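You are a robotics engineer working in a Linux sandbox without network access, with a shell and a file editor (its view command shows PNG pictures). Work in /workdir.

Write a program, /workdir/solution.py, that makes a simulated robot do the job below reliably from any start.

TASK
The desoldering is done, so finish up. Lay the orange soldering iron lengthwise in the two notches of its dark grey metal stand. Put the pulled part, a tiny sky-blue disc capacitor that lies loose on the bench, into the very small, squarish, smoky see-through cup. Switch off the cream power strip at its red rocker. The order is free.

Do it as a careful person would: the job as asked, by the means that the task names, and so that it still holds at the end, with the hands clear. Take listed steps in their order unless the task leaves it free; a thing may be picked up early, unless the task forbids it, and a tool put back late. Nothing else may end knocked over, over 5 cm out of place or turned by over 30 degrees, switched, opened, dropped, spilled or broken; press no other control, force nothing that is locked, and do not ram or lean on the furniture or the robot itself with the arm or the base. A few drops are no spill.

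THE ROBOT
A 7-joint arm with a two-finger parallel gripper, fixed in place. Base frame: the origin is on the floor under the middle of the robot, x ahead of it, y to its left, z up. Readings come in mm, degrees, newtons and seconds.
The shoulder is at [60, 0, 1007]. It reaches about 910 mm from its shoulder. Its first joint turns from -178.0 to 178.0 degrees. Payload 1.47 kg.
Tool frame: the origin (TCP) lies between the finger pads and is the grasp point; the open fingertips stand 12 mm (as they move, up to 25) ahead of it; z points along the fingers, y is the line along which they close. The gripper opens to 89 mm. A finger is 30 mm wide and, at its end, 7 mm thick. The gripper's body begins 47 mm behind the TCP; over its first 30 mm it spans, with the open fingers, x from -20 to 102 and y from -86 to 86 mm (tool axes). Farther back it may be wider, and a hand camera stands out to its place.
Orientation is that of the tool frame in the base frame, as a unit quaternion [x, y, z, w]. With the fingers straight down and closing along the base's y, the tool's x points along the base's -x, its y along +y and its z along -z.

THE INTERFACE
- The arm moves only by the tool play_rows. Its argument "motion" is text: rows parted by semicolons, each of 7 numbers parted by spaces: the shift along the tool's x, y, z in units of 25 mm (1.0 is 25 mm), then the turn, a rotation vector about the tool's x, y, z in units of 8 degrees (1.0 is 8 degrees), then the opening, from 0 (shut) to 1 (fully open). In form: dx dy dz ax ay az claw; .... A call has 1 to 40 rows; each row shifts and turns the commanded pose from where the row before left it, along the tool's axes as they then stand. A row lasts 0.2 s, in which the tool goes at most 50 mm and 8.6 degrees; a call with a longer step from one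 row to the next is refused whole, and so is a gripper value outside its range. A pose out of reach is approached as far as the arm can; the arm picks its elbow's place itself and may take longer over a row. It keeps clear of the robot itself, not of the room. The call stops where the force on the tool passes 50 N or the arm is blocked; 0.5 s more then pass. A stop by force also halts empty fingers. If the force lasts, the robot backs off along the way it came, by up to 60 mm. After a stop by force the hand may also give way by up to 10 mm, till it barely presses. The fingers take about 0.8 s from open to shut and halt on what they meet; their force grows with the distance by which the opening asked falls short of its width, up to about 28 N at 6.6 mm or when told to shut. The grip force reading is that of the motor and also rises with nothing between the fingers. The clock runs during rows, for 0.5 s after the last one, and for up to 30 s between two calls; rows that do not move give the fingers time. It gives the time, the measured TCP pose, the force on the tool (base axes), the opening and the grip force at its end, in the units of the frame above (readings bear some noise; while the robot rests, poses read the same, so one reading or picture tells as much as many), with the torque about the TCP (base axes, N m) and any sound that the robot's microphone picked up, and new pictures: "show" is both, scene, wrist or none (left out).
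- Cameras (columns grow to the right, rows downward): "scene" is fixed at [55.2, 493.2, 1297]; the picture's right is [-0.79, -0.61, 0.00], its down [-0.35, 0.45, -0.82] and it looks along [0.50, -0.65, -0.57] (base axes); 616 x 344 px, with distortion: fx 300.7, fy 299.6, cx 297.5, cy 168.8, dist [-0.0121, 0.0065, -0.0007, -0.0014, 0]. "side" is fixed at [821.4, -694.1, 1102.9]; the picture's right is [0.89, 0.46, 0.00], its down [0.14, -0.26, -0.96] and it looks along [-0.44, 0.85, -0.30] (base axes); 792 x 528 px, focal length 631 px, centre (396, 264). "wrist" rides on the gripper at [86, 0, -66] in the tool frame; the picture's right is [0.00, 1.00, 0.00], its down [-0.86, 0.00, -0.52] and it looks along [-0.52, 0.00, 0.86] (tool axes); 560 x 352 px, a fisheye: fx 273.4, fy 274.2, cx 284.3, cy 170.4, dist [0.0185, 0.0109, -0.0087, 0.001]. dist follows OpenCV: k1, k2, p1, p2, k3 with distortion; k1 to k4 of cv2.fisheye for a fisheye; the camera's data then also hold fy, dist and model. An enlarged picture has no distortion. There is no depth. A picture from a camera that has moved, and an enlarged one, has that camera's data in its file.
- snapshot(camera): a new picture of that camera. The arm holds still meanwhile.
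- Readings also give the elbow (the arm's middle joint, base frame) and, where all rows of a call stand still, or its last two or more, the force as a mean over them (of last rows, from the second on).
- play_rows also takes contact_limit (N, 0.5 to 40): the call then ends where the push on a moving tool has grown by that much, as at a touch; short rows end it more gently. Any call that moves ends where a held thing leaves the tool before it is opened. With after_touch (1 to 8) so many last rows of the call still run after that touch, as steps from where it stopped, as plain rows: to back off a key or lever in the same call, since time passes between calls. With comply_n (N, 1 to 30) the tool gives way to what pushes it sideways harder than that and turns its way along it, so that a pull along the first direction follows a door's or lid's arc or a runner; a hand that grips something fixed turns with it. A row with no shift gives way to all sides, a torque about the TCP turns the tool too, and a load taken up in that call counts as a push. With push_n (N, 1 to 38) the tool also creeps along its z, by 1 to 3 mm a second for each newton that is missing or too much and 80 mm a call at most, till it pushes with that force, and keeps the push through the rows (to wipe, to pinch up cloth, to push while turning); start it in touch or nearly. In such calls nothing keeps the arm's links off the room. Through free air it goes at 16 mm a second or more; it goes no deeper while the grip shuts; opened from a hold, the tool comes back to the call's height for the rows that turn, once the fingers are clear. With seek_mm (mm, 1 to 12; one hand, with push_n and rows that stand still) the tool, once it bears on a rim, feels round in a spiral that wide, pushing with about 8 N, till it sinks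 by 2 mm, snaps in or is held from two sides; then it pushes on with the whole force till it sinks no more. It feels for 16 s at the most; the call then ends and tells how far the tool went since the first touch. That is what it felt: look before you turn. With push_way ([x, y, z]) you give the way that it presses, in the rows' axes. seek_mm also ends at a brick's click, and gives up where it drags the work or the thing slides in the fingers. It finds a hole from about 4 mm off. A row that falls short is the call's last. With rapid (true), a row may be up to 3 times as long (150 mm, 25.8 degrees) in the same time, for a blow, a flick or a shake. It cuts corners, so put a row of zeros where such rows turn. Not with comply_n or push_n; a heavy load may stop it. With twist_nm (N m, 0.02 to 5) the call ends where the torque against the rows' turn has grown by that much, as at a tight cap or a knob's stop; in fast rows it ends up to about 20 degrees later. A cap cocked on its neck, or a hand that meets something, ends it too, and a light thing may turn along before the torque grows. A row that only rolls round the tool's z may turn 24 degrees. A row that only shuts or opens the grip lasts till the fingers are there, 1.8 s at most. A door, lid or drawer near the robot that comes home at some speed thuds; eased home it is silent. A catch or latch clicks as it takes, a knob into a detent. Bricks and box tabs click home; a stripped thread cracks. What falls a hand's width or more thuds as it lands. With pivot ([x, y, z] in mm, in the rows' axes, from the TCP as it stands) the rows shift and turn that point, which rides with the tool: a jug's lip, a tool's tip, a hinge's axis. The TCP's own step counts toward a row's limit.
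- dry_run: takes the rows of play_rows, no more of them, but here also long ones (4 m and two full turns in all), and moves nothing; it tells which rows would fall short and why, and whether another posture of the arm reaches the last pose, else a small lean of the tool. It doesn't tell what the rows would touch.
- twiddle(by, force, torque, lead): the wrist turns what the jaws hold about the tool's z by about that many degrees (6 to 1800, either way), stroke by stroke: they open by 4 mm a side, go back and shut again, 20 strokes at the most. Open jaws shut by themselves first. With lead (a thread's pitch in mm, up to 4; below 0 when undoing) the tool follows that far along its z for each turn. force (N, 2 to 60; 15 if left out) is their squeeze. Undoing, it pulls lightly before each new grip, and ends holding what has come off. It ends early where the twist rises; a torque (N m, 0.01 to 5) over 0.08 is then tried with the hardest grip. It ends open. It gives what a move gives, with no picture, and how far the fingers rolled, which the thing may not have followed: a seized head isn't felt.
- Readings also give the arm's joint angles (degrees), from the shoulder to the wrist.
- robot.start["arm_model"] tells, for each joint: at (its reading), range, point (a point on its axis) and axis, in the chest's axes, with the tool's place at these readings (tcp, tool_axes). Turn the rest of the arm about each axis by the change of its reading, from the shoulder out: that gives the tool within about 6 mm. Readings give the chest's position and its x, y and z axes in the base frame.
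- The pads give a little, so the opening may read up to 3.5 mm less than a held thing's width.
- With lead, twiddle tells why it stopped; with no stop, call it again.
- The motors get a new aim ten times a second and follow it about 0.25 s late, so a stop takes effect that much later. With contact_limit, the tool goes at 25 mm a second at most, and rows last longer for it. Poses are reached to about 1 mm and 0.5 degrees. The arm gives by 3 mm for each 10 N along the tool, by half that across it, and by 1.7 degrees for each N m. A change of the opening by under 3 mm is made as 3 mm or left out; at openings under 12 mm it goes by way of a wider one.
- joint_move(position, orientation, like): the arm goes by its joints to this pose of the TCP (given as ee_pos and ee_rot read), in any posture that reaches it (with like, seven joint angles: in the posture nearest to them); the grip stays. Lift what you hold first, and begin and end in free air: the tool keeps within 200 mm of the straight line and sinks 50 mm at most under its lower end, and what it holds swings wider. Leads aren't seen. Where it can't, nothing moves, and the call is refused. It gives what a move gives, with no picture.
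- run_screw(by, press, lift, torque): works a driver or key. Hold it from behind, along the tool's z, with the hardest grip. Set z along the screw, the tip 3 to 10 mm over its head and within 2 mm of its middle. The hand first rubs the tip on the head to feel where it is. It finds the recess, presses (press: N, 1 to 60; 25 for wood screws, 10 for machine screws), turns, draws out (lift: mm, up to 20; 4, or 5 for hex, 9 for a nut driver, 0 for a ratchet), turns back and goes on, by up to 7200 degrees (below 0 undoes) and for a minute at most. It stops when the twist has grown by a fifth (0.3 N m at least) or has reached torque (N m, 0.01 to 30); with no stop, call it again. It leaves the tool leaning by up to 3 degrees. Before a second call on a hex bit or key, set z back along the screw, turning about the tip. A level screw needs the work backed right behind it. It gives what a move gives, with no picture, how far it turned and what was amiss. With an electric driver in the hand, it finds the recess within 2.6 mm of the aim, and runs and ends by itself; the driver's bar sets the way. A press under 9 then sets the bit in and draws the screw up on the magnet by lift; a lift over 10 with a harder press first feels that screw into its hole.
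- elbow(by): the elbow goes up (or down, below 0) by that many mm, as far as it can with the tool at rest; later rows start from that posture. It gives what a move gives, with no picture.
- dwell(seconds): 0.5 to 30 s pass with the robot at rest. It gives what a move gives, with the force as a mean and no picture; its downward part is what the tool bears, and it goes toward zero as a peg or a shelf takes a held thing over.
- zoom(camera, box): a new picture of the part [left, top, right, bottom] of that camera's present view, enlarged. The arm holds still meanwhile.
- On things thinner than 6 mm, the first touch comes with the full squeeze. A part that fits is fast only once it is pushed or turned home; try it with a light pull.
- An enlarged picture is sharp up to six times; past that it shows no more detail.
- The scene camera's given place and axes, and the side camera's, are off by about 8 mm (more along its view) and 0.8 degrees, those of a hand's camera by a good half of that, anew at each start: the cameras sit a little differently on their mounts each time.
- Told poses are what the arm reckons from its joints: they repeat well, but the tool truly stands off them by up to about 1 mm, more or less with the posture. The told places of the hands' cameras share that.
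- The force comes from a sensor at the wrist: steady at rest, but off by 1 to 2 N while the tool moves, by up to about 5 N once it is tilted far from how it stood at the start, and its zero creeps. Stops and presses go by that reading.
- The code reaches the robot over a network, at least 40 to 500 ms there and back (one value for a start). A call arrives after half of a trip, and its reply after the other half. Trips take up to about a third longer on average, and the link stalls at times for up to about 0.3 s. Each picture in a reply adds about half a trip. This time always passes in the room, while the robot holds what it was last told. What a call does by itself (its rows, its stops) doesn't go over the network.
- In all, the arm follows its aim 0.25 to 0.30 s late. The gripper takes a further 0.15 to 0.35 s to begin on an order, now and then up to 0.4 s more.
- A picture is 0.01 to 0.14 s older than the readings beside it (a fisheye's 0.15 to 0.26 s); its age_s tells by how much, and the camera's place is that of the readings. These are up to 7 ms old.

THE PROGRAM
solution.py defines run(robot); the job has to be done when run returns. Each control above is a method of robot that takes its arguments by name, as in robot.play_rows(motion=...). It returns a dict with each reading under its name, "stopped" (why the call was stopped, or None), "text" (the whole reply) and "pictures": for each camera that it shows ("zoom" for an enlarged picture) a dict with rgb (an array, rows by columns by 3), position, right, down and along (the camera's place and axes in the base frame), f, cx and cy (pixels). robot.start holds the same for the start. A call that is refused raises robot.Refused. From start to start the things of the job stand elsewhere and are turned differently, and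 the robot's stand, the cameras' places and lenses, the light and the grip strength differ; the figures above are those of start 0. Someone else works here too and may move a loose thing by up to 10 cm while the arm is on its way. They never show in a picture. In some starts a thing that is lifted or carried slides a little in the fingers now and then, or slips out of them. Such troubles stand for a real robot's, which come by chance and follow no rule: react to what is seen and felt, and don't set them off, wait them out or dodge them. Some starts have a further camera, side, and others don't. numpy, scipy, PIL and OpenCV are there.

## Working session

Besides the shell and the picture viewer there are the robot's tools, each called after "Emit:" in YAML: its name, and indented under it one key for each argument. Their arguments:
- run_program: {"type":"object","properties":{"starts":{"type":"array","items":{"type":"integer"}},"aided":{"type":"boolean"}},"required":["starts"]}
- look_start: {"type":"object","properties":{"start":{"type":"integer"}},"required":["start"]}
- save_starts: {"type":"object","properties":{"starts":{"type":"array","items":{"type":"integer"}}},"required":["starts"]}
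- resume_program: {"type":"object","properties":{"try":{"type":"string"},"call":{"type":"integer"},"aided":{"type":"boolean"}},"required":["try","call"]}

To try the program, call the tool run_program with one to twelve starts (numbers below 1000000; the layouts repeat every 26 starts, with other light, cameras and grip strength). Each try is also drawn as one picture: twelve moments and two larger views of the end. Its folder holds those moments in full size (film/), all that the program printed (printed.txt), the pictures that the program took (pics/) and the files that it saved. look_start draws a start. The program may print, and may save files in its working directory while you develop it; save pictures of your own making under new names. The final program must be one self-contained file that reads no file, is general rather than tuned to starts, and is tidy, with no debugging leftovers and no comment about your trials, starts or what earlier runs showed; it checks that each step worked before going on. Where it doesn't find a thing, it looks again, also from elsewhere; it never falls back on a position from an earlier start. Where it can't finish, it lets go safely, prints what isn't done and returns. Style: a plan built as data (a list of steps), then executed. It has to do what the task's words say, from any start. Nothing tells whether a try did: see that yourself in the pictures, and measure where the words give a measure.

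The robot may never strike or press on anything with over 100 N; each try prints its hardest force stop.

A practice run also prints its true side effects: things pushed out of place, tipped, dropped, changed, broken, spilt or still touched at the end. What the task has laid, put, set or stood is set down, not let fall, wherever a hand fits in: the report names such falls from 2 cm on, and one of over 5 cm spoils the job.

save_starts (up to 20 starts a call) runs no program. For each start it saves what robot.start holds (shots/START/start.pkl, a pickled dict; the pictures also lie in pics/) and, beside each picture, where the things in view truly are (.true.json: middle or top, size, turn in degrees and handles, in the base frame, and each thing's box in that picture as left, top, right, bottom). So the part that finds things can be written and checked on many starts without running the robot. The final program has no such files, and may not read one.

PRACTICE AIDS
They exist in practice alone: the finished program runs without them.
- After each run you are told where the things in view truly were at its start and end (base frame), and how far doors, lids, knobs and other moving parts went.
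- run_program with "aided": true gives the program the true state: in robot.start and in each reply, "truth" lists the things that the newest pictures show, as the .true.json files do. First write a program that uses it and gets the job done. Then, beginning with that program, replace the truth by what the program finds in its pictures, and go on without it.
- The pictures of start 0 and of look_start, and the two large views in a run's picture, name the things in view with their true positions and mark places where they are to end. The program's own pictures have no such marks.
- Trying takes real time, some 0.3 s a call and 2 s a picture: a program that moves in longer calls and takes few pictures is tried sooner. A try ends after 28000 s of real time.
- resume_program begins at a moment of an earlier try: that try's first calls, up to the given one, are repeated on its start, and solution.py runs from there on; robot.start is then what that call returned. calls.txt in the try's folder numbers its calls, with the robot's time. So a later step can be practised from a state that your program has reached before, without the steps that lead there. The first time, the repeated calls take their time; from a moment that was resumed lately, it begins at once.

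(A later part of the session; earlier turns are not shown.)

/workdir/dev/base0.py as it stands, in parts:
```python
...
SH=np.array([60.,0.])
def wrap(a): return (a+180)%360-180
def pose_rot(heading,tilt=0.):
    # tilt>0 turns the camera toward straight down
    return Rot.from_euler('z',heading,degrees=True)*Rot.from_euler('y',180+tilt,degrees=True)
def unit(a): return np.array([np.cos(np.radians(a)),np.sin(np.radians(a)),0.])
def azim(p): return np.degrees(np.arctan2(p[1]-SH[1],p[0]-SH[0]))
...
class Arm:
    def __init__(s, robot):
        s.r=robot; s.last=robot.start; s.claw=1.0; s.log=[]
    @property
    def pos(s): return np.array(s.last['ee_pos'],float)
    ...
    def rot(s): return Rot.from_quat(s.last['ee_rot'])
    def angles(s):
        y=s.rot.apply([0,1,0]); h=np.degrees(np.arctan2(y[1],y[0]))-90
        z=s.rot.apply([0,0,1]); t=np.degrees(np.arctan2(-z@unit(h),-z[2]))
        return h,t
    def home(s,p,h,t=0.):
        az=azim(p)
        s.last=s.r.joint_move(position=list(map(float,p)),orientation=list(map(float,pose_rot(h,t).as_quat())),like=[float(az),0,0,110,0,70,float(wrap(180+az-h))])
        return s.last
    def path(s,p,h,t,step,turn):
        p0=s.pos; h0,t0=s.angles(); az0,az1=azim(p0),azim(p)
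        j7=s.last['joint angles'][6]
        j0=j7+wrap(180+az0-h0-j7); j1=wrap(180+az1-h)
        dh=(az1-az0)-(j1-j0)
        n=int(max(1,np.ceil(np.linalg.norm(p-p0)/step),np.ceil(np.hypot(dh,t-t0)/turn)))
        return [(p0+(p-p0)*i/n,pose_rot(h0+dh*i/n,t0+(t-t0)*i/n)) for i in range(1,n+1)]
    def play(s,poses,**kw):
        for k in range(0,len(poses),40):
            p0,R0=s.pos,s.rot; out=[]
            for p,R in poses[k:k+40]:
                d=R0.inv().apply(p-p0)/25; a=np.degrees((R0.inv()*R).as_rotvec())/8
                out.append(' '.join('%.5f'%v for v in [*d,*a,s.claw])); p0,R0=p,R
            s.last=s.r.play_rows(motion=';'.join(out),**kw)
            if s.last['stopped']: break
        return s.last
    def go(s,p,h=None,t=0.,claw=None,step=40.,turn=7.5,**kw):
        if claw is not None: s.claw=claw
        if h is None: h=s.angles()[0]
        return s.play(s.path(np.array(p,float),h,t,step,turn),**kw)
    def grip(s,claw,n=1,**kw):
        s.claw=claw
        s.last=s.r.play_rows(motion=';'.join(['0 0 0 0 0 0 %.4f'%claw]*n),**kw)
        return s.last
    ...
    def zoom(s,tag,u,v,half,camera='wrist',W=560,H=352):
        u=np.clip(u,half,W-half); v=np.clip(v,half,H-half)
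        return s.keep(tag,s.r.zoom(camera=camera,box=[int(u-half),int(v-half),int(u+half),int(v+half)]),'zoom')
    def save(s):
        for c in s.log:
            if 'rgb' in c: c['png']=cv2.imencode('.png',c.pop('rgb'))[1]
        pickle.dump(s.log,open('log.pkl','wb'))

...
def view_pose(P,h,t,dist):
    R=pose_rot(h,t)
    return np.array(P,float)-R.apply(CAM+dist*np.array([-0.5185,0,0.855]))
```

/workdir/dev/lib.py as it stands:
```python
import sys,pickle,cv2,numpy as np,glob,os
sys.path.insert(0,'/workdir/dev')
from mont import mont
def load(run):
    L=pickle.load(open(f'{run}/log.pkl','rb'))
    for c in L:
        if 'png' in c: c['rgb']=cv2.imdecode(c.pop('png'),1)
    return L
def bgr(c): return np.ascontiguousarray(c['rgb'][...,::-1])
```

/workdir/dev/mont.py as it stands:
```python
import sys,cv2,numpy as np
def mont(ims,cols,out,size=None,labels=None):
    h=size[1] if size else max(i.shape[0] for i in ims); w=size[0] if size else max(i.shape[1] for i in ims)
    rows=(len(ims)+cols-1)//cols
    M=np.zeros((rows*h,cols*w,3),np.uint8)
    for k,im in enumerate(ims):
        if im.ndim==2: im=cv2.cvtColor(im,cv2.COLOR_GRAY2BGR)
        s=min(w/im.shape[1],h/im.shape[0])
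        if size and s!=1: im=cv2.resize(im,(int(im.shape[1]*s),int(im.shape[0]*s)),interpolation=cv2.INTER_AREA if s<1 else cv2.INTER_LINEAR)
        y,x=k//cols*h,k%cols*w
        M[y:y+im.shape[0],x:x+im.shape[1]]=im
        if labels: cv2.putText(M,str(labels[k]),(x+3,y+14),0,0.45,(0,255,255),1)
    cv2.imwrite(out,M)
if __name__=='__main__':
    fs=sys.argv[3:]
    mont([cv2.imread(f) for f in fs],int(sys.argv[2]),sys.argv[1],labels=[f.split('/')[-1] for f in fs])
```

View /workdir/dev/m.png

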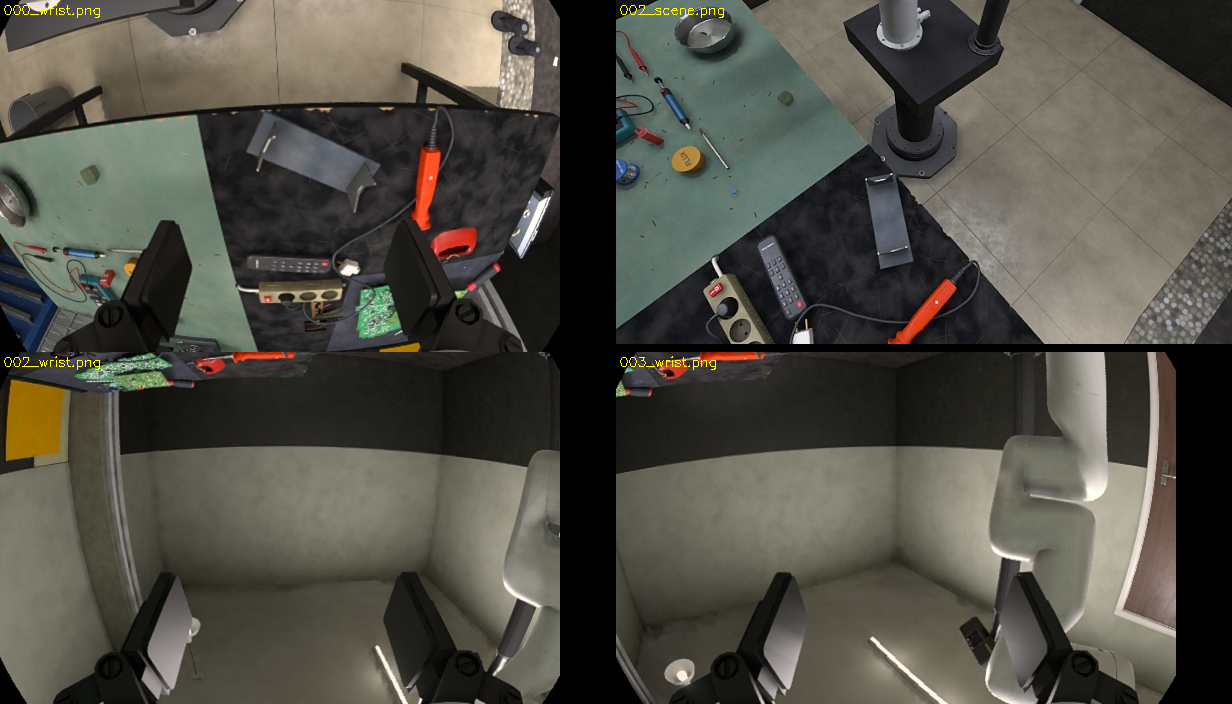

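```bash
cd /workdir; python3 - <<'EOF'
s=open('dev/base0.py').read()
s=s.replace("        return [(p0+(p-p0)*i/n,pose_rot(h0+dh*i/n,t0+(t-t0)*i/n)) for i in range(1,n+1)]",
"""        r0,r1=np.linalg.norm(p0[:2]-SH),np.linalg.norm(p[:2]-SH)
        n=max(n,int(np.ceil(np.linalg.norm([np.radians(az1-az0)*max(r0,r1),r1-r0,p[2]-p0[2]])/step)))
        return [(np.r_[SH,p0[2]+(p[2]-p0[2])*f]+(r0+(r1-r0)*f)*unit(az0+(az1-az0)*f),pose_rot(h0+dh*f,t0+(t-t0)*f)) for f in np.arange(1,n+1)/n]""")
open('dev/base0.py','w').write(s)
EOF
cat > dev/aided.py <<'EOF'

def brief(tag,r):
    extra=[l for l in r['text'].split('\n') if not l.startswith(('time_s','ee_','force:','torque','grip_w','grasp_f','joint','elbow','chest'))]
    print(tag,r['time_s'],r['ee_pos'],'F',r['force'],'T',r['torque'],'w',r['grip_width'],r['grasp_force'],'J',np.round(r['joint angles']).astype(int).tolist(),r['stopped'],extra)
def j7(p,h): return wrap(180+azim(p)-h)
def run(robot):
    a=Arm(robot)
    try: job(a,robot)
    finally: a.save()
def job(a,robot):
    T={}
    def upd(r):
        for t in r.get('truth') or []: T[t['name']]=t
    upd(robot.start)
    def look(tag,P,h,t,dist,half):
        r=a.go(view_pose(P,h,t,dist),h,t); brief('look '+tag,r)
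        c=a.zoom(tag,284,170,half); upd(c); return c
    Z=720
    for k,az in enumerate([-20,15,50,85]):
        P=np.r_[SH,Z]+500*unit(az)
        if k==0: a.home(view_pose(P,az+180,31,480),az+180,31)
        look('survey',P,az+180,31,480,176)
    # switch
    sw=T['red strip switch']; P=np.array(sw['handles'][0]); ax=np.array(sw['axis']); on=np.cross(ax,[0,0,1]); on/=np.linalg.norm(on)
    h=np.degrees(np.arctan2(on[1],on[0]))+180
    look('switch',P,h,31,200,60)
    look('switch',P,h+70,10,200,60)
    look('switch',P,h-70,10,200,60)
    lean=20
    R=pose_rot(h,lean)
    tip=P-on*10+[0,0,2]
    tcp=tip-R.apply([-15,0,24.3])
    brief('above',a.go(tcp+[0,0,50],h,lean,claw=0))
    upd(a.zoom('switch_hover',284,200,60))
    brief('near',a.go(tcp+[0,0,8],h,lean))
    for lim in (5,):
        r=a.go(tcp+[0,0,-12],h,lean,step=1,contact_limit=lim); brief('press',r)
        c=a.zoom('switch_press',284,220,60); upd(c); print(T['red strip switch']['now'])
    while T['red strip switch']['now']>0 and lim<35:
        lim+=10
        r=a.go(a.pos+[0,0,-12],h,lean,step=1,contact_limit=lim); brief('press',r)
        c=a.zoom('switch_press',284,220,60); upd(c); print(T['red strip switch']['now'])
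    brief('up',a.go(tcp+[0,0,60],h,lean))
    a.claw=1
    look('switch_off',P,h,31,200,60)
    look('switch_off',P,h+70,10,200,60)
    look('switch_off',P,h-70,10,200,60)
    # cap
    U=np.array(T['small clear cup']['centre'])
    look('cup',U,azim(U)+180,31,220,70)
    look('cup',U,azim(U)+120,0,200,70)
    for _ in range(3):
        C=np.array(T['sky blue disc capacitor']['centre']); y=T['sky blue disc capacitor']['yaw']
        h=min((y,y+180),key=lambda h:abs(j7(C,h)))
        a.claw=.33
        look('cap',C,h,0,190,50)
        if np.linalg.norm(C-T['sky blue disc capacitor']['centre'])<2: break
    brief('near',a.go([C[0],C[1],Z+25+6],h))
    upd(a.zoom('cap_near',284,220,50))
    brief('touch',a.go([C[0],C[1],Z+25-6],h,step=.8,contact_limit=2.5))
    brief('rest',a.grip(.33,3))
    brief('back',a.go(a.pos+[0,0,.7],h))
    brief('shut',a.grip(0))
    upd(a.zoom('cap_shut',284,220,40))
    brief('lift',a.go(a.pos+[0,0,60],h,step=15))
    upd(a.zoom('cap_held',284,220,40)); print(T['sky blue disc capacitor'])
    for _ in range(3):
        U=np.array(T['small clear cup']['centre'])
        h=h if abs(j7(U,h))<150 else azim(U)+180-np.sign(j7(C,h))*140
        brief('carry',a.go([U[0],U[1],Z+25+70],h,step=25))
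        upd(a.zoom('cup_hover',284,190,60))
        if np.linalg.norm(U-T['small clear cup']['centre'])<2: break
    brief('lower',a.go([U[0],U[1],Z+25+22],h,step=10))
    upd(a.zoom('cup_low',284,220,60)); print(T['sky blue disc capacitor'])
    brief('open',a.grip(.25))
    brief('up',a.go(a.pos+[0,0,60],h,claw=1))
    look('cup_full',U,h,25,170,50); print(T['sky blue disc capacitor'])
    # iron
    a.go(a.pos+[0,0,80],h)
    S=np.array(T['iron rest']['top'])
    look('stand',S,azim(S)+180,31,300,125)
    look('stand',S,azim(S)+110,5,280,125)
    for _ in range(3):
        I=np.array(T['orange soldering iron']['centre']); y=T['orange soldering iron']['yaw']+180
        look('iron',I,azim(I)+180,31,320,140)
        if np.linalg.norm(I-T['orange soldering iron']['centre'])<2: break
    S=np.array(T['iron rest']['top']); ys=T['iron rest']['yaw']+90
    G=I-20*unit(y); D=S-20*unit(ys)
    def cost(o):
        ja,jb=j7(G,y+o),j7(D,ys+o)
        return abs(azim(D)-azim(G)-(jb-ja))+20*max(0,abs(ja)-160)+20*max(0,abs(jb)-160)
    o=min((0,180),key=cost); print('grip side',o,cost(0),cost(180),j7(G,y+o),j7(D,ys+o))
    for _ in range(3):
        brief('hover',a.go([G[0],G[1],Z+140],y+o,claw=.62))
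        upd(a.zoom('iron_hover',284,170,150))
        if np.linalg.norm(I-T['orange soldering iron']['centre'])<2: break
        I=np.array(T['orange soldering iron']['centre']); y=T['orange soldering iron']['yaw']+180; G=I-20*unit(y)
    brief('down',a.go([G[0],G[1],Z+75],y+o))
    brief('down',a.go([G[0],G[1],Z+33],y+o,step=5,contact_limit=8))
    brief('shut',a.grip(0))
    upd(a.zoom('iron_shut',284,176,176))
    brief('lift',a.go([G[0],G[1],Z+140],y+o,step=15))
    upd(a.zoom('iron_held',284,176,176)); print(T['orange soldering iron'])
    for _ in range(3):
        brief('carry',a.go([D[0],D[1],Z+140],ys+o,step=20,turn=5,show='both'))
        upd(a.zoom('stand_hover',284,176,176)); print(T['orange soldering iron'])
        if np.linalg.norm(S-T['iron rest']['top'])<2: break
        S=np.array(T['iron rest']['top']); ys=T['iron rest']['yaw']+90; D=S-20*unit(ys)
    brief('lower',a.go([D[0],D[1],Z+82],ys+o,step=10))
    brief('seat',a.go([D[0],D[1],Z+50],ys+o,step=1.5,contact_limit=3))
    upd(a.zoom('seated',284,176,176)); print(T['orange soldering iron'])
    brief('open',a.grip(.55))
    brief('up',a.go(a.pos+[0,0,90],ys+o,step=15))
    a.claw=1
    look('done',S,azim(S)+180,31,320,140); print(T['orange soldering iron'])
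    look('done',S,azim(S)+110,5,300,140)
EOF
cat dev/base0.py dev/aided.py > solution.py
```

```text
(no output)
```

Emit:
run_program:
  starts: [0]
  aided: true

```text
start 0: the program ran to its end; ended at 162 s after 78 calls; force stops 0; side effects: none; picture: runs/006_start0/film.png
truly, at the start (base frame, mm): orange soldering iron middle [625.0, 304.0, 736.0], turned -96.0 degrees; iron rest top [398.0, 84.0, 752.0], turned 6.0 degrees; sky blue disc capacitor middle [647.0, -67.0, 722.0], turned -96.0 degrees; small clear cup middle [485.0, -269.0, 730.0], turned -52.0 degrees; red strip switch middle [772.0, 90.0, 751.0], turned to 12.0 degrees (shut -12.0, open 12.0); steel parts dish middle [432.0, -501.0, 741.0], turned -96.0 degrees; blackened glass fuse middle [441.0, -512.0, 737.0], turned -66.0 degrees
truly, at the end (base frame, mm): orange soldering iron middle [398.0, 84.0, 768.0], turned -84.0 degrees; iron rest top [398.0, 84.0, 752.0], turned 6.0 degrees; sky blue disc capacitor middle [486.0, -267.0, 726.0], turned -93.0 degrees; small clear cup middle [485.0, -269.0, 730.0], turned -52.0 degrees; red strip switch middle [771.0, 90.0, 751.0], turned to -12.0 degrees (shut -12.0, open 12.0); soldering iron rest middle [397.0, 96.0, 753.0], turned 6.0 degrees; black remote control middle [678.0, 152.0, 729.0], turned -14.0 degrees; soldering iron cord middle [723.0, 4.0, 734.0]; small flux brush middle [620.0, -199.0, 724.0], turned -94.0 degrees; flux tin lid middle [674.0, -204.0, 739.0], turned -96.0 degrees; tin of flux paste middle [674.0, -204.0, 730.0], turned -96.0 degrees; black iron plug middle [782.0, 131.0, 743.0], turned -96.0 degrees; cut-off white plug middle [718.0, 269.0, 727.0], turned -124.0 degrees
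truly, parts that move: red strip switch turns from -12 (shut) to 12 (open) degrees: 12 at the start, -12 to 12 on the way, -12 at the end; solder sucker plunger slides from 0 (shut) to 36 (open) mm: -0 at the start, -0 to -0 on the way, -0 at the end; multimeter dial turns from 0 (shut) to 180 (open) degrees: 0 at the start, 0 to 0 on the way, 0 at the end
44
hover 124.6 [623.1, 284.0, 859.9] F [-0.3, 0.4, -0.2] T [-0.06, -0.06, 0.0] w 54.8 0.0 J [-120, -48, 131, 81, 37, 68, 103] None []
down 126.8 [623.2, 284.3, 796.6] F [0.0, 0.3, -0.1] T [-0.04, -0.01, 0.01] w 54.8 0.2 J [-122, -52, 135, 83, 40, 61, 101] None []
down 129.7 [622.5, 284.4, 751.9] F [0.0, 0.4, 0.2] T [-0.06, -0.01, 0.01] w 54.8 0.0 J [-122, -57, 136, 83, 43, 58, 100] None []
shut 132.0 [622.5, 284.3, 752.3] F [-0.1, 0.4, -0.1] T [-0.07, -0.02, 0.0] w 27.1 27.9 J [-122, -57, 136, 83, 43, 58, 100] None ['mean force: [0.02, 0.18, -0.08]']
lift 135.4 [623.2, 284.5, 859.5] F [0.2, 0.2, -1.6] T [-0.01, 0.04, 0.0] w 27.1 27.9 J [-120, -48, 131, 81, 37, 68, 103] None []
{'name': 'orange soldering iron', 'centre': [626.0, 304.0, 844.0], 'size': [287.0, 39.0, 37.0], 'yaw': -96.0, 'tilt': 3, 'foot_top_z': [818.0, 869.0]}
carry 140.7 [400.0, 63.9, 860.9] F [0.5, 0.1, -1.6] T [0.01, 0.05, 0.02] w 27.1 28.0 J [-44, -24, 55, 150, 27, 48, 74] None []
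{'name': 'orange soldering iron', 'centre': [398.0, 84.0, 845.0], 'size': [287.0, 39.0, 37.0], 'yaw': -84.0, 'tilt': 3, 'foot_top_z': [820.0, 870.0]}
lower 144.2 [400.4, 64.0, 801.5] F [0.3, -0.1, -1.2] T [0.03, 0.03, 0.02] w 27.1 27.5 J [-53, -10, 66, 153, 18, 32, 82] None []
seat 148.0 [399.8, 63.6, 785.0] F [0.2, 0.3, -0.2] T [-0.06, 0.03, 0.02] w 27.1 27.4 J [-58, -4, 71, 154, 8, 27, 89] stopped in row 14: the force on the tool changed by as much as was asked; the commanded pose now lies on the row's line, as far along as the tool got ["stopped in row 14: the force on the tool changed by as much as was asked; the commanded pose now lies on the row's line, as far along as the tool got"]
{'name': 'orange soldering iron', 'centre': [398.0, 84.0, 769.0], 'size': [287.0, 39.0, 37.0], 'yaw': -84.0, 'tilt': 2, 'foot_top_z': [746.0, 792.0]}
open 150.7 [399.8, 63.6, 785.0] F [0.2, 0.3, 0.2] T [-0.04, 0.03, 0.0] w 49.2 0.0 J [-58, -4, 71, 154, 8, 27, 89] None ['mean force: [0.15, 0.25, 0.05]']
up 152.9 [400.9, 63.9, 875.7] F [0.2, 0.1, -0.4] T [-0.02, 0.02, -0.01] w 49.2 0.1 J [-42, -26, 52, 149, 26, 51, 74] None []
look done 157.2 [359.8, 74.9, 969.5] F [0.2, 0.2, -0.9] T [0.0, -0.06, -0.01] w 88.8 0.0 J [7, -61, 9, 172, 14, 38, -10] None []
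{'name': 'orange soldering iron', 'centre': [398.0, 84.0, 768.0], 'size': [287.0, 39.0, 37.0], 'yaw': -84.0, 'tilt': 1, 'foot_top_z': [747.0, 789.0]}
look done 161.1 [427.4, 39.1, 949.0] F [0.1, -0.2, -0.2] T [0.02, 0.0, 0.0] w 88.8 0.0 J [-29, -24, 35, 140, 10, 58, 55] None []
```

```bash
cd /workdir; head -48 runs/006_start0/printed.txt | cut -c1-260; cd dev;  python3 -c "
from lib import *
L=load('../runs/006_start0')
mont([bgr(c) for c in L],6,'m.png',size=(300,300),labels=[c['tag'] for i,c in enumerate(L)])
"
```

```text
look survey 5.0 [493.5, -158.3, 1099.2] F [-0.1, 0.0, -0.2] T [-0.01, -0.04, 0.0] w 88.8 0.1 J [-35, -27, 13, 132, 10, 43, -7] None []
look survey 8.6 [506.4, 120.2, 1098.6] F [0.4, -0.2, -0.4] T [0.04, 0.01, 0.03] w 88.8 0.0 J [-14, -29, 25, 132, 20, 45, -14] None []
look survey 12.1 [356.0, 352.7, 1099.6] F [0.2, 0.1, 0.3] T [-0.02, 0.03, 0.01] w 88.8 0.1 J [7, -33, 34, 131, 30, 48, -22] None []
look survey 15.8 [99.9, 459.3, 1098.3] F [0.6, 0.0, -0.2] T [0.01, 0.05, 0.05] w 88.8 0.1 J [29, -39, 44, 130, 41, 53, -30] None []
look switch 23.6 [736.0, 98.5, 852.8] F [-0.1, 0.3, -0.2] T [-0.04, -0.04, -0.03] w 88.8 0.0 J [-129, -45, 134, 100, 50, 22, -15] None []
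look switch 27.3 [772.1, 89.0, 860.9] F [0.1, -0.2, -0.1] T [0.04, 0.01, 0.01] w 88.8 0.0 J [-159, -60, 143, 51, 43, 74, -75] None []
look switch 33.0 [773.2, 90.0, 861.2] F [-0.2, 0.3, -0.1] T [-0.05, -0.03, 0.0] w 88.8 0.0 J [-157, -75, 119, 27, 48, 88, 75] None []
above 37.5 [768.8, 90.2, 834.4] F [-0.1, 0.4, -0.3] T [-0.06, -0.04, -0.01] w 0.0 20.1 J [-136, -58, 127, 80, 53, 46, -12] None []
near 40.6 [769.3, 91.6, 794.3] F [-0.1, 0.1, -0.3] T [0.01, -0.03, 0.02] w 0.0 20.1 J [-137, -62, 130, 80, 55, 43, -14] None []
press 44.7 [769.3, 90.4, 784.9] F [-0.4, 0.1, 0.9] T [-0.01, 0.0, 0.01] w 0.0 22.3 J [-137, -63, 130, 79, 56, 42, -14] stopped in row 15: the force on the tool changed by as much as was asked; the commanded pose now lies on the row's line, as far along as the 
11.6
press 48.9 [769.0, 90.2, 781.3] F [-6.2, 0.2, 11.2] T [-0.02, 0.21, 0.0] w 0.0 22.0 J [-138, -63, 130, 79, 56, 42, -14] None ['heard: click']
-12.0
up 51.2 [769.1, 90.1, 837.2] F [0.1, 0.3, -0.7] T [-0.04, -0.03, -0.01] w 0.0 19.9 J [-136, -59, 126, 80, 54, 47, -12] None []
look switch_off 53.1 [734.2, 94.0, 853.5] F [-0.1, 0.1, -0.1] T [-0.01, -0.03, 0.0] w 88.8 0.0 J [-124, -50, 126, 100, 62, 27, -23] None []
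look switch_off 57.1 [773.0, 89.3, 861.7] F [-0.2, -0.2, 0.0] T [0.02, -0.02, 0.0] w 88.8 0.1 J [-158, -61, 140, 50, 44, 75, -74] None []
look switch_off 63.1 [772.8, 91.1, 861.8] F [0.4, 0.7, 0.2] T [-0.07, 0.06, -0.02] w 88.8 0.1 J [-156, -75, 118, 30, 49, 88, 74] None []
look cup 67.9 [451.5, -248.3, 849.2] F [-0.1, 0.3, -0.4] T [-0.06, -0.05, -0.02] w 88.8 0.1 J [-138, -7, 116, 147, 68, 0, -56] None []
look cup 71.8 [484.4, -286.2, 834.8] F [-0.4, 0.0, 0.1] T [0.01, -0.06, 0.02] w 88.8 0.1 J [-151, -46, 107, 114, 51, 62, 24] None []
look cap 76.0 [646.7, -81.7, 819.0] F [0.1, 0.5, 0.0] T [-0.07, 0.01, 0.01] w 29.5 0.2 J [-140, -56, 115, 93, 54, 68, 58] None []
near 78.4 [646.1, -67.1, 750.5] F [0.1, -0.2, 0.1] T [0.03, 0.01, 0.01] w 29.5 0.0 J [-141, -61, 120, 94, 60, 62, 56] None []
touch 81.8 [647.2, -66.7, 745.1] F [-0.5, 0.3, 0.6] T [-0.04, -0.04, 0.01] w 30.0 0.0 J [-141, -62, 120, 94, 60, 61, 56] stopped in row 8: the force on the tool changed by as much as was asked; the commanded pose now lies on the row's line, as far along as the
rest 83.6 [647.3, -66.7, 745.1] F [-0.3, 0.1, 0.2] T [-0.01, -0.04, 0.01] w 29.5 0.0 J [-141, -62, 120, 94, 60, 61, 56] None ['mean force: [-0.24, -0.03, 0.28]']
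back 85.0 [647.2, -66.8, 746.1] F [-0.3, 0.0, 0.2] T [0.01, -0.05, 0.0] w 29.5 0.0 J [-141, -62, 120, 94, 60, 62, 57] None []
shut 86.9 [647.2, -66.8, 746.3] F [-0.5, -0.1, -0.2] T [0.01, -0.07, 0.01] w 8.8 27.8 J [-141, -62, 120, 94, 60, 62, 57] None ['mean force: [-0.14, -0.02, -0.21]']
lift 89.6 [646.7, -66.6, 805.9] F [0.1, 0.1, -0.4] T [-0.01, 0.01, 0.0] w 8.8 28.2 J [-139, -57, 115, 93, 56, 68, 58] None []
{'name': 'sky blue disc capacitor', 'centre': [648.0, -67.0, 782.0], 'size': [16.0, 9.0, 4.0], 'yaw': -95.0, 'tilt': 0, 'foot_top_z': [779.0, 784.0]}
carry 94.7 [486.1, -267.5, 815.0] F [0.4, 0.2, -0.5] T [-0.02, 0.06, 0.01] w 8.8 28.3 J [-148, -48, 107, 116, 55, 60, 28] None []
lower 97.4 [484.3, -269.4, 766.4] F [0.0, 0.2, 0.0] T [-0.03, 0.0, 0.01] w 8.8 28.5 J [-152, -52, 113, 117, 60, 56, 25] None []
{'name': 'sky blue disc capacitor', 'centre': [484.0, -269.0, 743.0], 'size': [16.0, 9.0, 4.0], 'yaw': -96.0, 'tilt': 0, 'foot_top_z': [741.0, 745.0]}
open 99.8 [484.3, -269.2, 766.7] F [-0.1, 0.1, -0.2] T [-0.02, -0.02, 0.01] w 22.3 0.1 J [-152, -52, 113, 117, 60, 56, 25] None ['mean force: [-0.15, 0.07, -0.16]']
up 101.7 [484.5, -269.4, 826.8] F [-0.3, 0.3, -0.2] T [-0.03, -0.05, 0.0] w 88.8 0.1 J [-148, -47, 105, 116, 54, 62, 28] None []
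look cup_full 103.6 [487.8, -238.1, 802.4] F [-0.3, 0.3, -0.2] T [-0.05, -0.05, 0.04] w 88.8 0.0 J [-126, -62, 103, 127, 55, 43, 41] None []
{'name': 'sky blue disc capacitor', 'centre': [486.0, -267.0, 726.0], 'size': [16.0, 9.0, 4.0], 'yaw': -93.0, 'tilt': 0, 'foot_top_z': [724.0, 728.0]}
look stand 111.0 [361.4, 76.1, 951.3] F [0.0, 0.1, -0.5] T [0.0, -0.04, 0.0] w 88.8 0.1 J [-130, 70, 142, 171, -56, 51, 38] None []
look stand 114.8 [422.6, 46.7, 930.0] F [0.1, 0.1, -0.3] T [-0.02, 0.01, -0.01] w 88.8 0.1 J [-125, 26, 138, 142, -25, 59, 85] None []
look iron 119.2 [590.5, 286.7, 955.5] F [0.4, -0.2, -0.7] T [0.05, 0.01, 0.04] w 88.8 0.1 J [-117, -11, 145, 121, 16, 20, -11] None []
grip side 0 11.999999999999968 11.999999999999996 122.78082212116948 94.67540018631644
hover 124.6 [623.1, 284.0, 859.9] F [-0.3, 0.4, -0.2] T [-0.06, -0.06, 0.0] w 54.8 0.0 J [-120, -48, 131, 81, 37, 68, 103] None []
down 126.8 [623.2, 284.3, 796.6] F [0.0, 0.3, -0.1] T [-0.04, -0.01, 0.01] w 54.8 0.2 J [-122, -52, 135, 83, 40, 61, 101] None []
down 129.7 [622.5, 284.4, 751.9] F [0.0, 0.4, 0.2] T [-0.06, -0.01, 0.01] w 54.8 0.0 J [-122, -57, 136, 83, 43, 58, 100] None []
shut 132.0 [622.5, 284.3, 752.3] F [-0.1, 0.4, -0.1] T [-0.07, -0.02, 0.0] w 27.1 27.9 J [-122, -57, 136, 83, 43, 58, 100] None ['mean force: [0.02, 0.18, -0.08]']
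lift 135.4 [623.2, 284.5, 859.5] F [0.2, 0.2, -1.6] T [-0.01, 0.04, 0.0] w 27.1 27.9 J [-120, -48, 131, 81, 37, 68, 103] None []
{'name': 'orange soldering iron', 'centre': [626.0, 304.0, 844.0], 'size': [287.0, 39.0, 37.0], 'yaw': -96.0, 'tilt': 3, 'foot_top_z': [818.0, 869.0]}
carry 140.7 [400.0, 63.9, 860.9] F [0.5, 0.1, -1.6] T [0.01, 0.05, 0.02] w 27.1 28.0 J [-44, -24, 55, 150, 27, 48, 74] None []
{'name': 'orange soldering iron', 'centre': [398.0, 84.0, 845.0], 'size': [287.0, 39.0, 37.0], 'yaw': -84.0, 'tilt': 3, 'foot_top_z': [820.0, 870.0]}
lower 144.2 [400.4, 64.0, 801.5] F [0.3, -0.1, -1.2] T [0.03, 0.03, 0.02] w 27.1 27.5 J [-53, -10, 66, 153, 18, 32, 82] None []
seat 148.0 [399.8, 63.6, 785.0] F [0.2, 0.3, -0.2] T [-0.06, 0.03, 0.02] w 27.1 27.4 J [-58, -4, 71, 154, 8, 27, 89] stopped in row 14: the force on the tool changed by as much as was asked; the commanded pose now lies on the row's line, as far along as the to
```

View /workdir/dev/m.png

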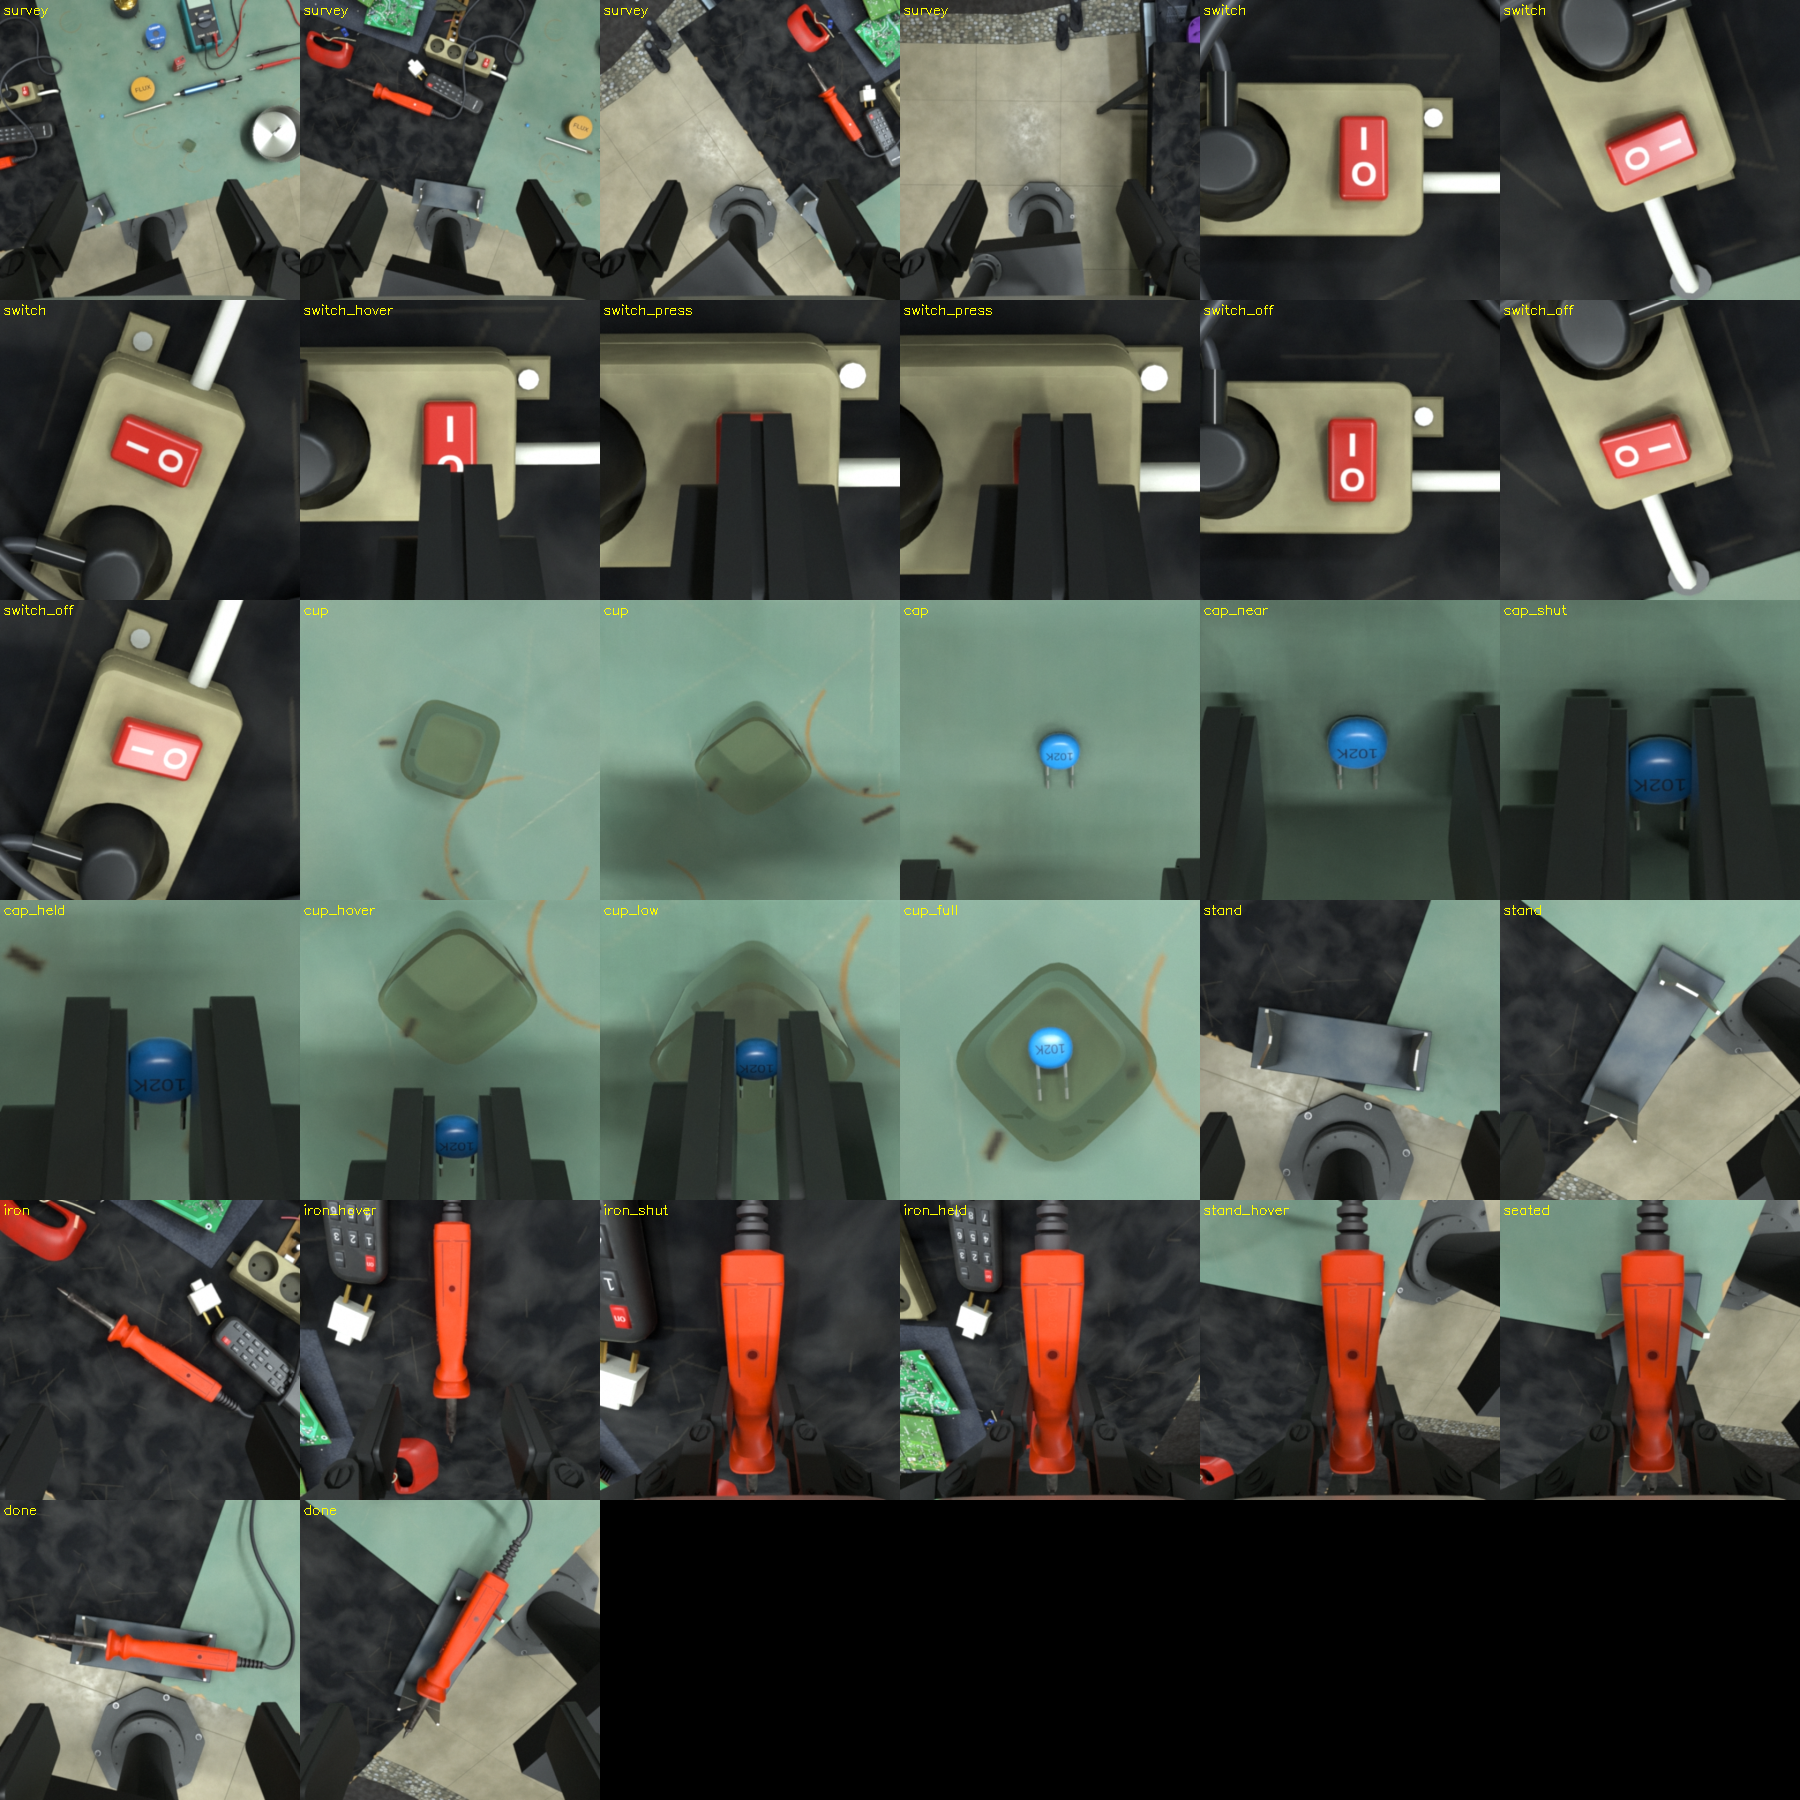

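```bash
cd /workdir; python3 - <<'EOF'
s=open('dev/base0.py').read()
s=s.replace("s.claw=1.0; s.log=[]","s.claw=1.0; s.log=[]; s.aim=(s.pos,s.rot)")
s=s.replace("""float(wrap(180+az-h))])
""","""float(wrap(180+az-h))])
        s.aim=(s.pos,s.rot)
""")
s=s.replace("p0,R0=s.pos,s.rot; out=[]","p0,R0=s.aim; out=[]")
s=s.replace("""            s.last=s.r.play_rows(motion=';'.join(out),**kw)
            if s.last['stopped']: break
""","""            s.last=s.r.play_rows(motion=';'.join(out),**kw)
            s.aim=(p0,R0)
            if s.last['stopped'] or (np.linalg.norm(s.pos-p0)>3 and np.linalg.norm(s.last['force'])<4):
                s.aim=(s.pos,s.rot); break
""")
s=s.replace("p0=s.pos; h0,t0=s.angles()","p0=s.aim[0]; h0,t0=s.angles()")
open('dev/base0.py','w').write(s)
s=open('dev/aided.py').read()
s=s.replace("def brief(tag,r):","OUT=open('log.txt','w')\nimport builtins\ndef print(*a): builtins.print(*a,file=OUT,flush=True)\ndef brief(tag,r):")
s=s.replace("""        for t in r.get('truth') or []: T[t['name']]=t""","""        for t in r.get('truth') or []:
            o=T.get(t['name']); k='centre' if 'centre' in t else 'top'
            if o and k in o and np.linalg.norm(np.array(o[k])-t[k])>6 and 'cord' not in t['name']: print('   MOVED',t['name'],o[k],t[k],o.get('yaw'),t.get('yaw'),'at',r.get('tag'),a.pos)
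            T[t['name']]=t""")
s=s.replace("""    for k,az in enumerate([-20,15,50,85]):
        P=np.r_[SH,Z]+500*unit(az)
        if k==0: a.home(view_pose(P,az+180,31,480),az+180,31)
        look('survey',P,az+180,31,480,176)
""","""    def jump(tag,P,h,t,dist,half):
        if a.pos[2]<Z+190: a.go([*a.pos[:2],Z+190],*a.angles())
        brief('jump '+tag,a.home(view_pose(P,h,t,dist),h,t))
        c=a.zoom(tag,284,170,half); upd(c); return c
    for k,az in enumerate([85,55,20,-15]):
        P=np.r_[SH,Z]+460*unit(az)
        jump('survey',P,az+180,31,490,176)
""")
s=s.replace("""    look('switch',P,h,31,200,60)
    look('switch',P,h+70,10,200,60)
    look('switch',P,h-70,10,200,60)
""","""    jump('switch_far',P,h,31,280,130)
    look('switch',P,h+60,15,200,60)
    look('switch',P,h-60,15,200,60)
    look('switch',P,h,31,200,60)
""")
a=s.index("    for lim in (5,):"); b=s.index("    brief('up',a.go(tcp+[0,0,60]")
s=s[:a]+"""    brief('touch',a.go(tcp+[0,0,-8],h,lean,step=1,contact_limit=3))
    for k in range(8):
        if 'click' in a.last['text']: break
        brief('press',a.go(a.aim[0]+[0,0,-4],h,lean,step=2))
        if np.linalg.norm(a.last['force'])>42: break
"""+s[b:]
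s=s.replace("""    look('switch_off',P,h+70,10,200,60)
    look('switch_off',P,h-70,10,200,60)
""","""    look('switch_off',P,h+60,15,200,60)
""")
s=s.replace("""    look('cup',U,azim(U)+180,31,220,70)
    look('cup',U,azim(U)+120,0,200,70)
""","""    jump('cup',U,azim(U)+180,31,300,110)
    C=np.array(T['sky blue disc capacitor']['centre'])
    jump('cap_far',C,azim(C)+180,31,300,110)
""")
s=s.replace("""    a.go(a.pos+[0,0,80],h)
    S=np.array(T['iron rest']['top'])
    look('stand',S,azim(S)+180,31,300,125)
""","""    S=np.array(T['iron rest']['top'])
    jump('stand',S,azim(S)+180,31,300,125)
""")
s=s.replace("look('iron',I,azim(I)+180,31,320,140)","jump('iron',I,azim(I)+180,31,340,150)")
s=s.replace("""        brief('carry',a.go([D[0],D[1],Z+140],ys+o,step=20,turn=5,show='both'))
""","""        side=unit(ys+90); side=side*np.sign(side@(a.pos-D))
        brief('carry',a.go(np.array([D[0],D[1],Z+170])+side*100,ys+o,step=20,turn=5))
        upd(a.zoom('stand_beside',284+(70 if side@a.rot.apply([0,1,0])<0 else -70),176,176))
        brief('carry',a.go([D[0],D[1],Z+140],ys+o,step=20,turn=5))
""")
s=s.replace("    look('done',S,azim(S)+110,5,300,140)\n","    P=np.r_[SH,Z]+500*unit(azim(S)); jump('overview',P,azim(S)+180,31,490,176)\n")
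open('dev/aided.py','w').write(s)
EOF
cat dev/base0.py dev/aided.py > solution.py
```

```text
(no output)
```

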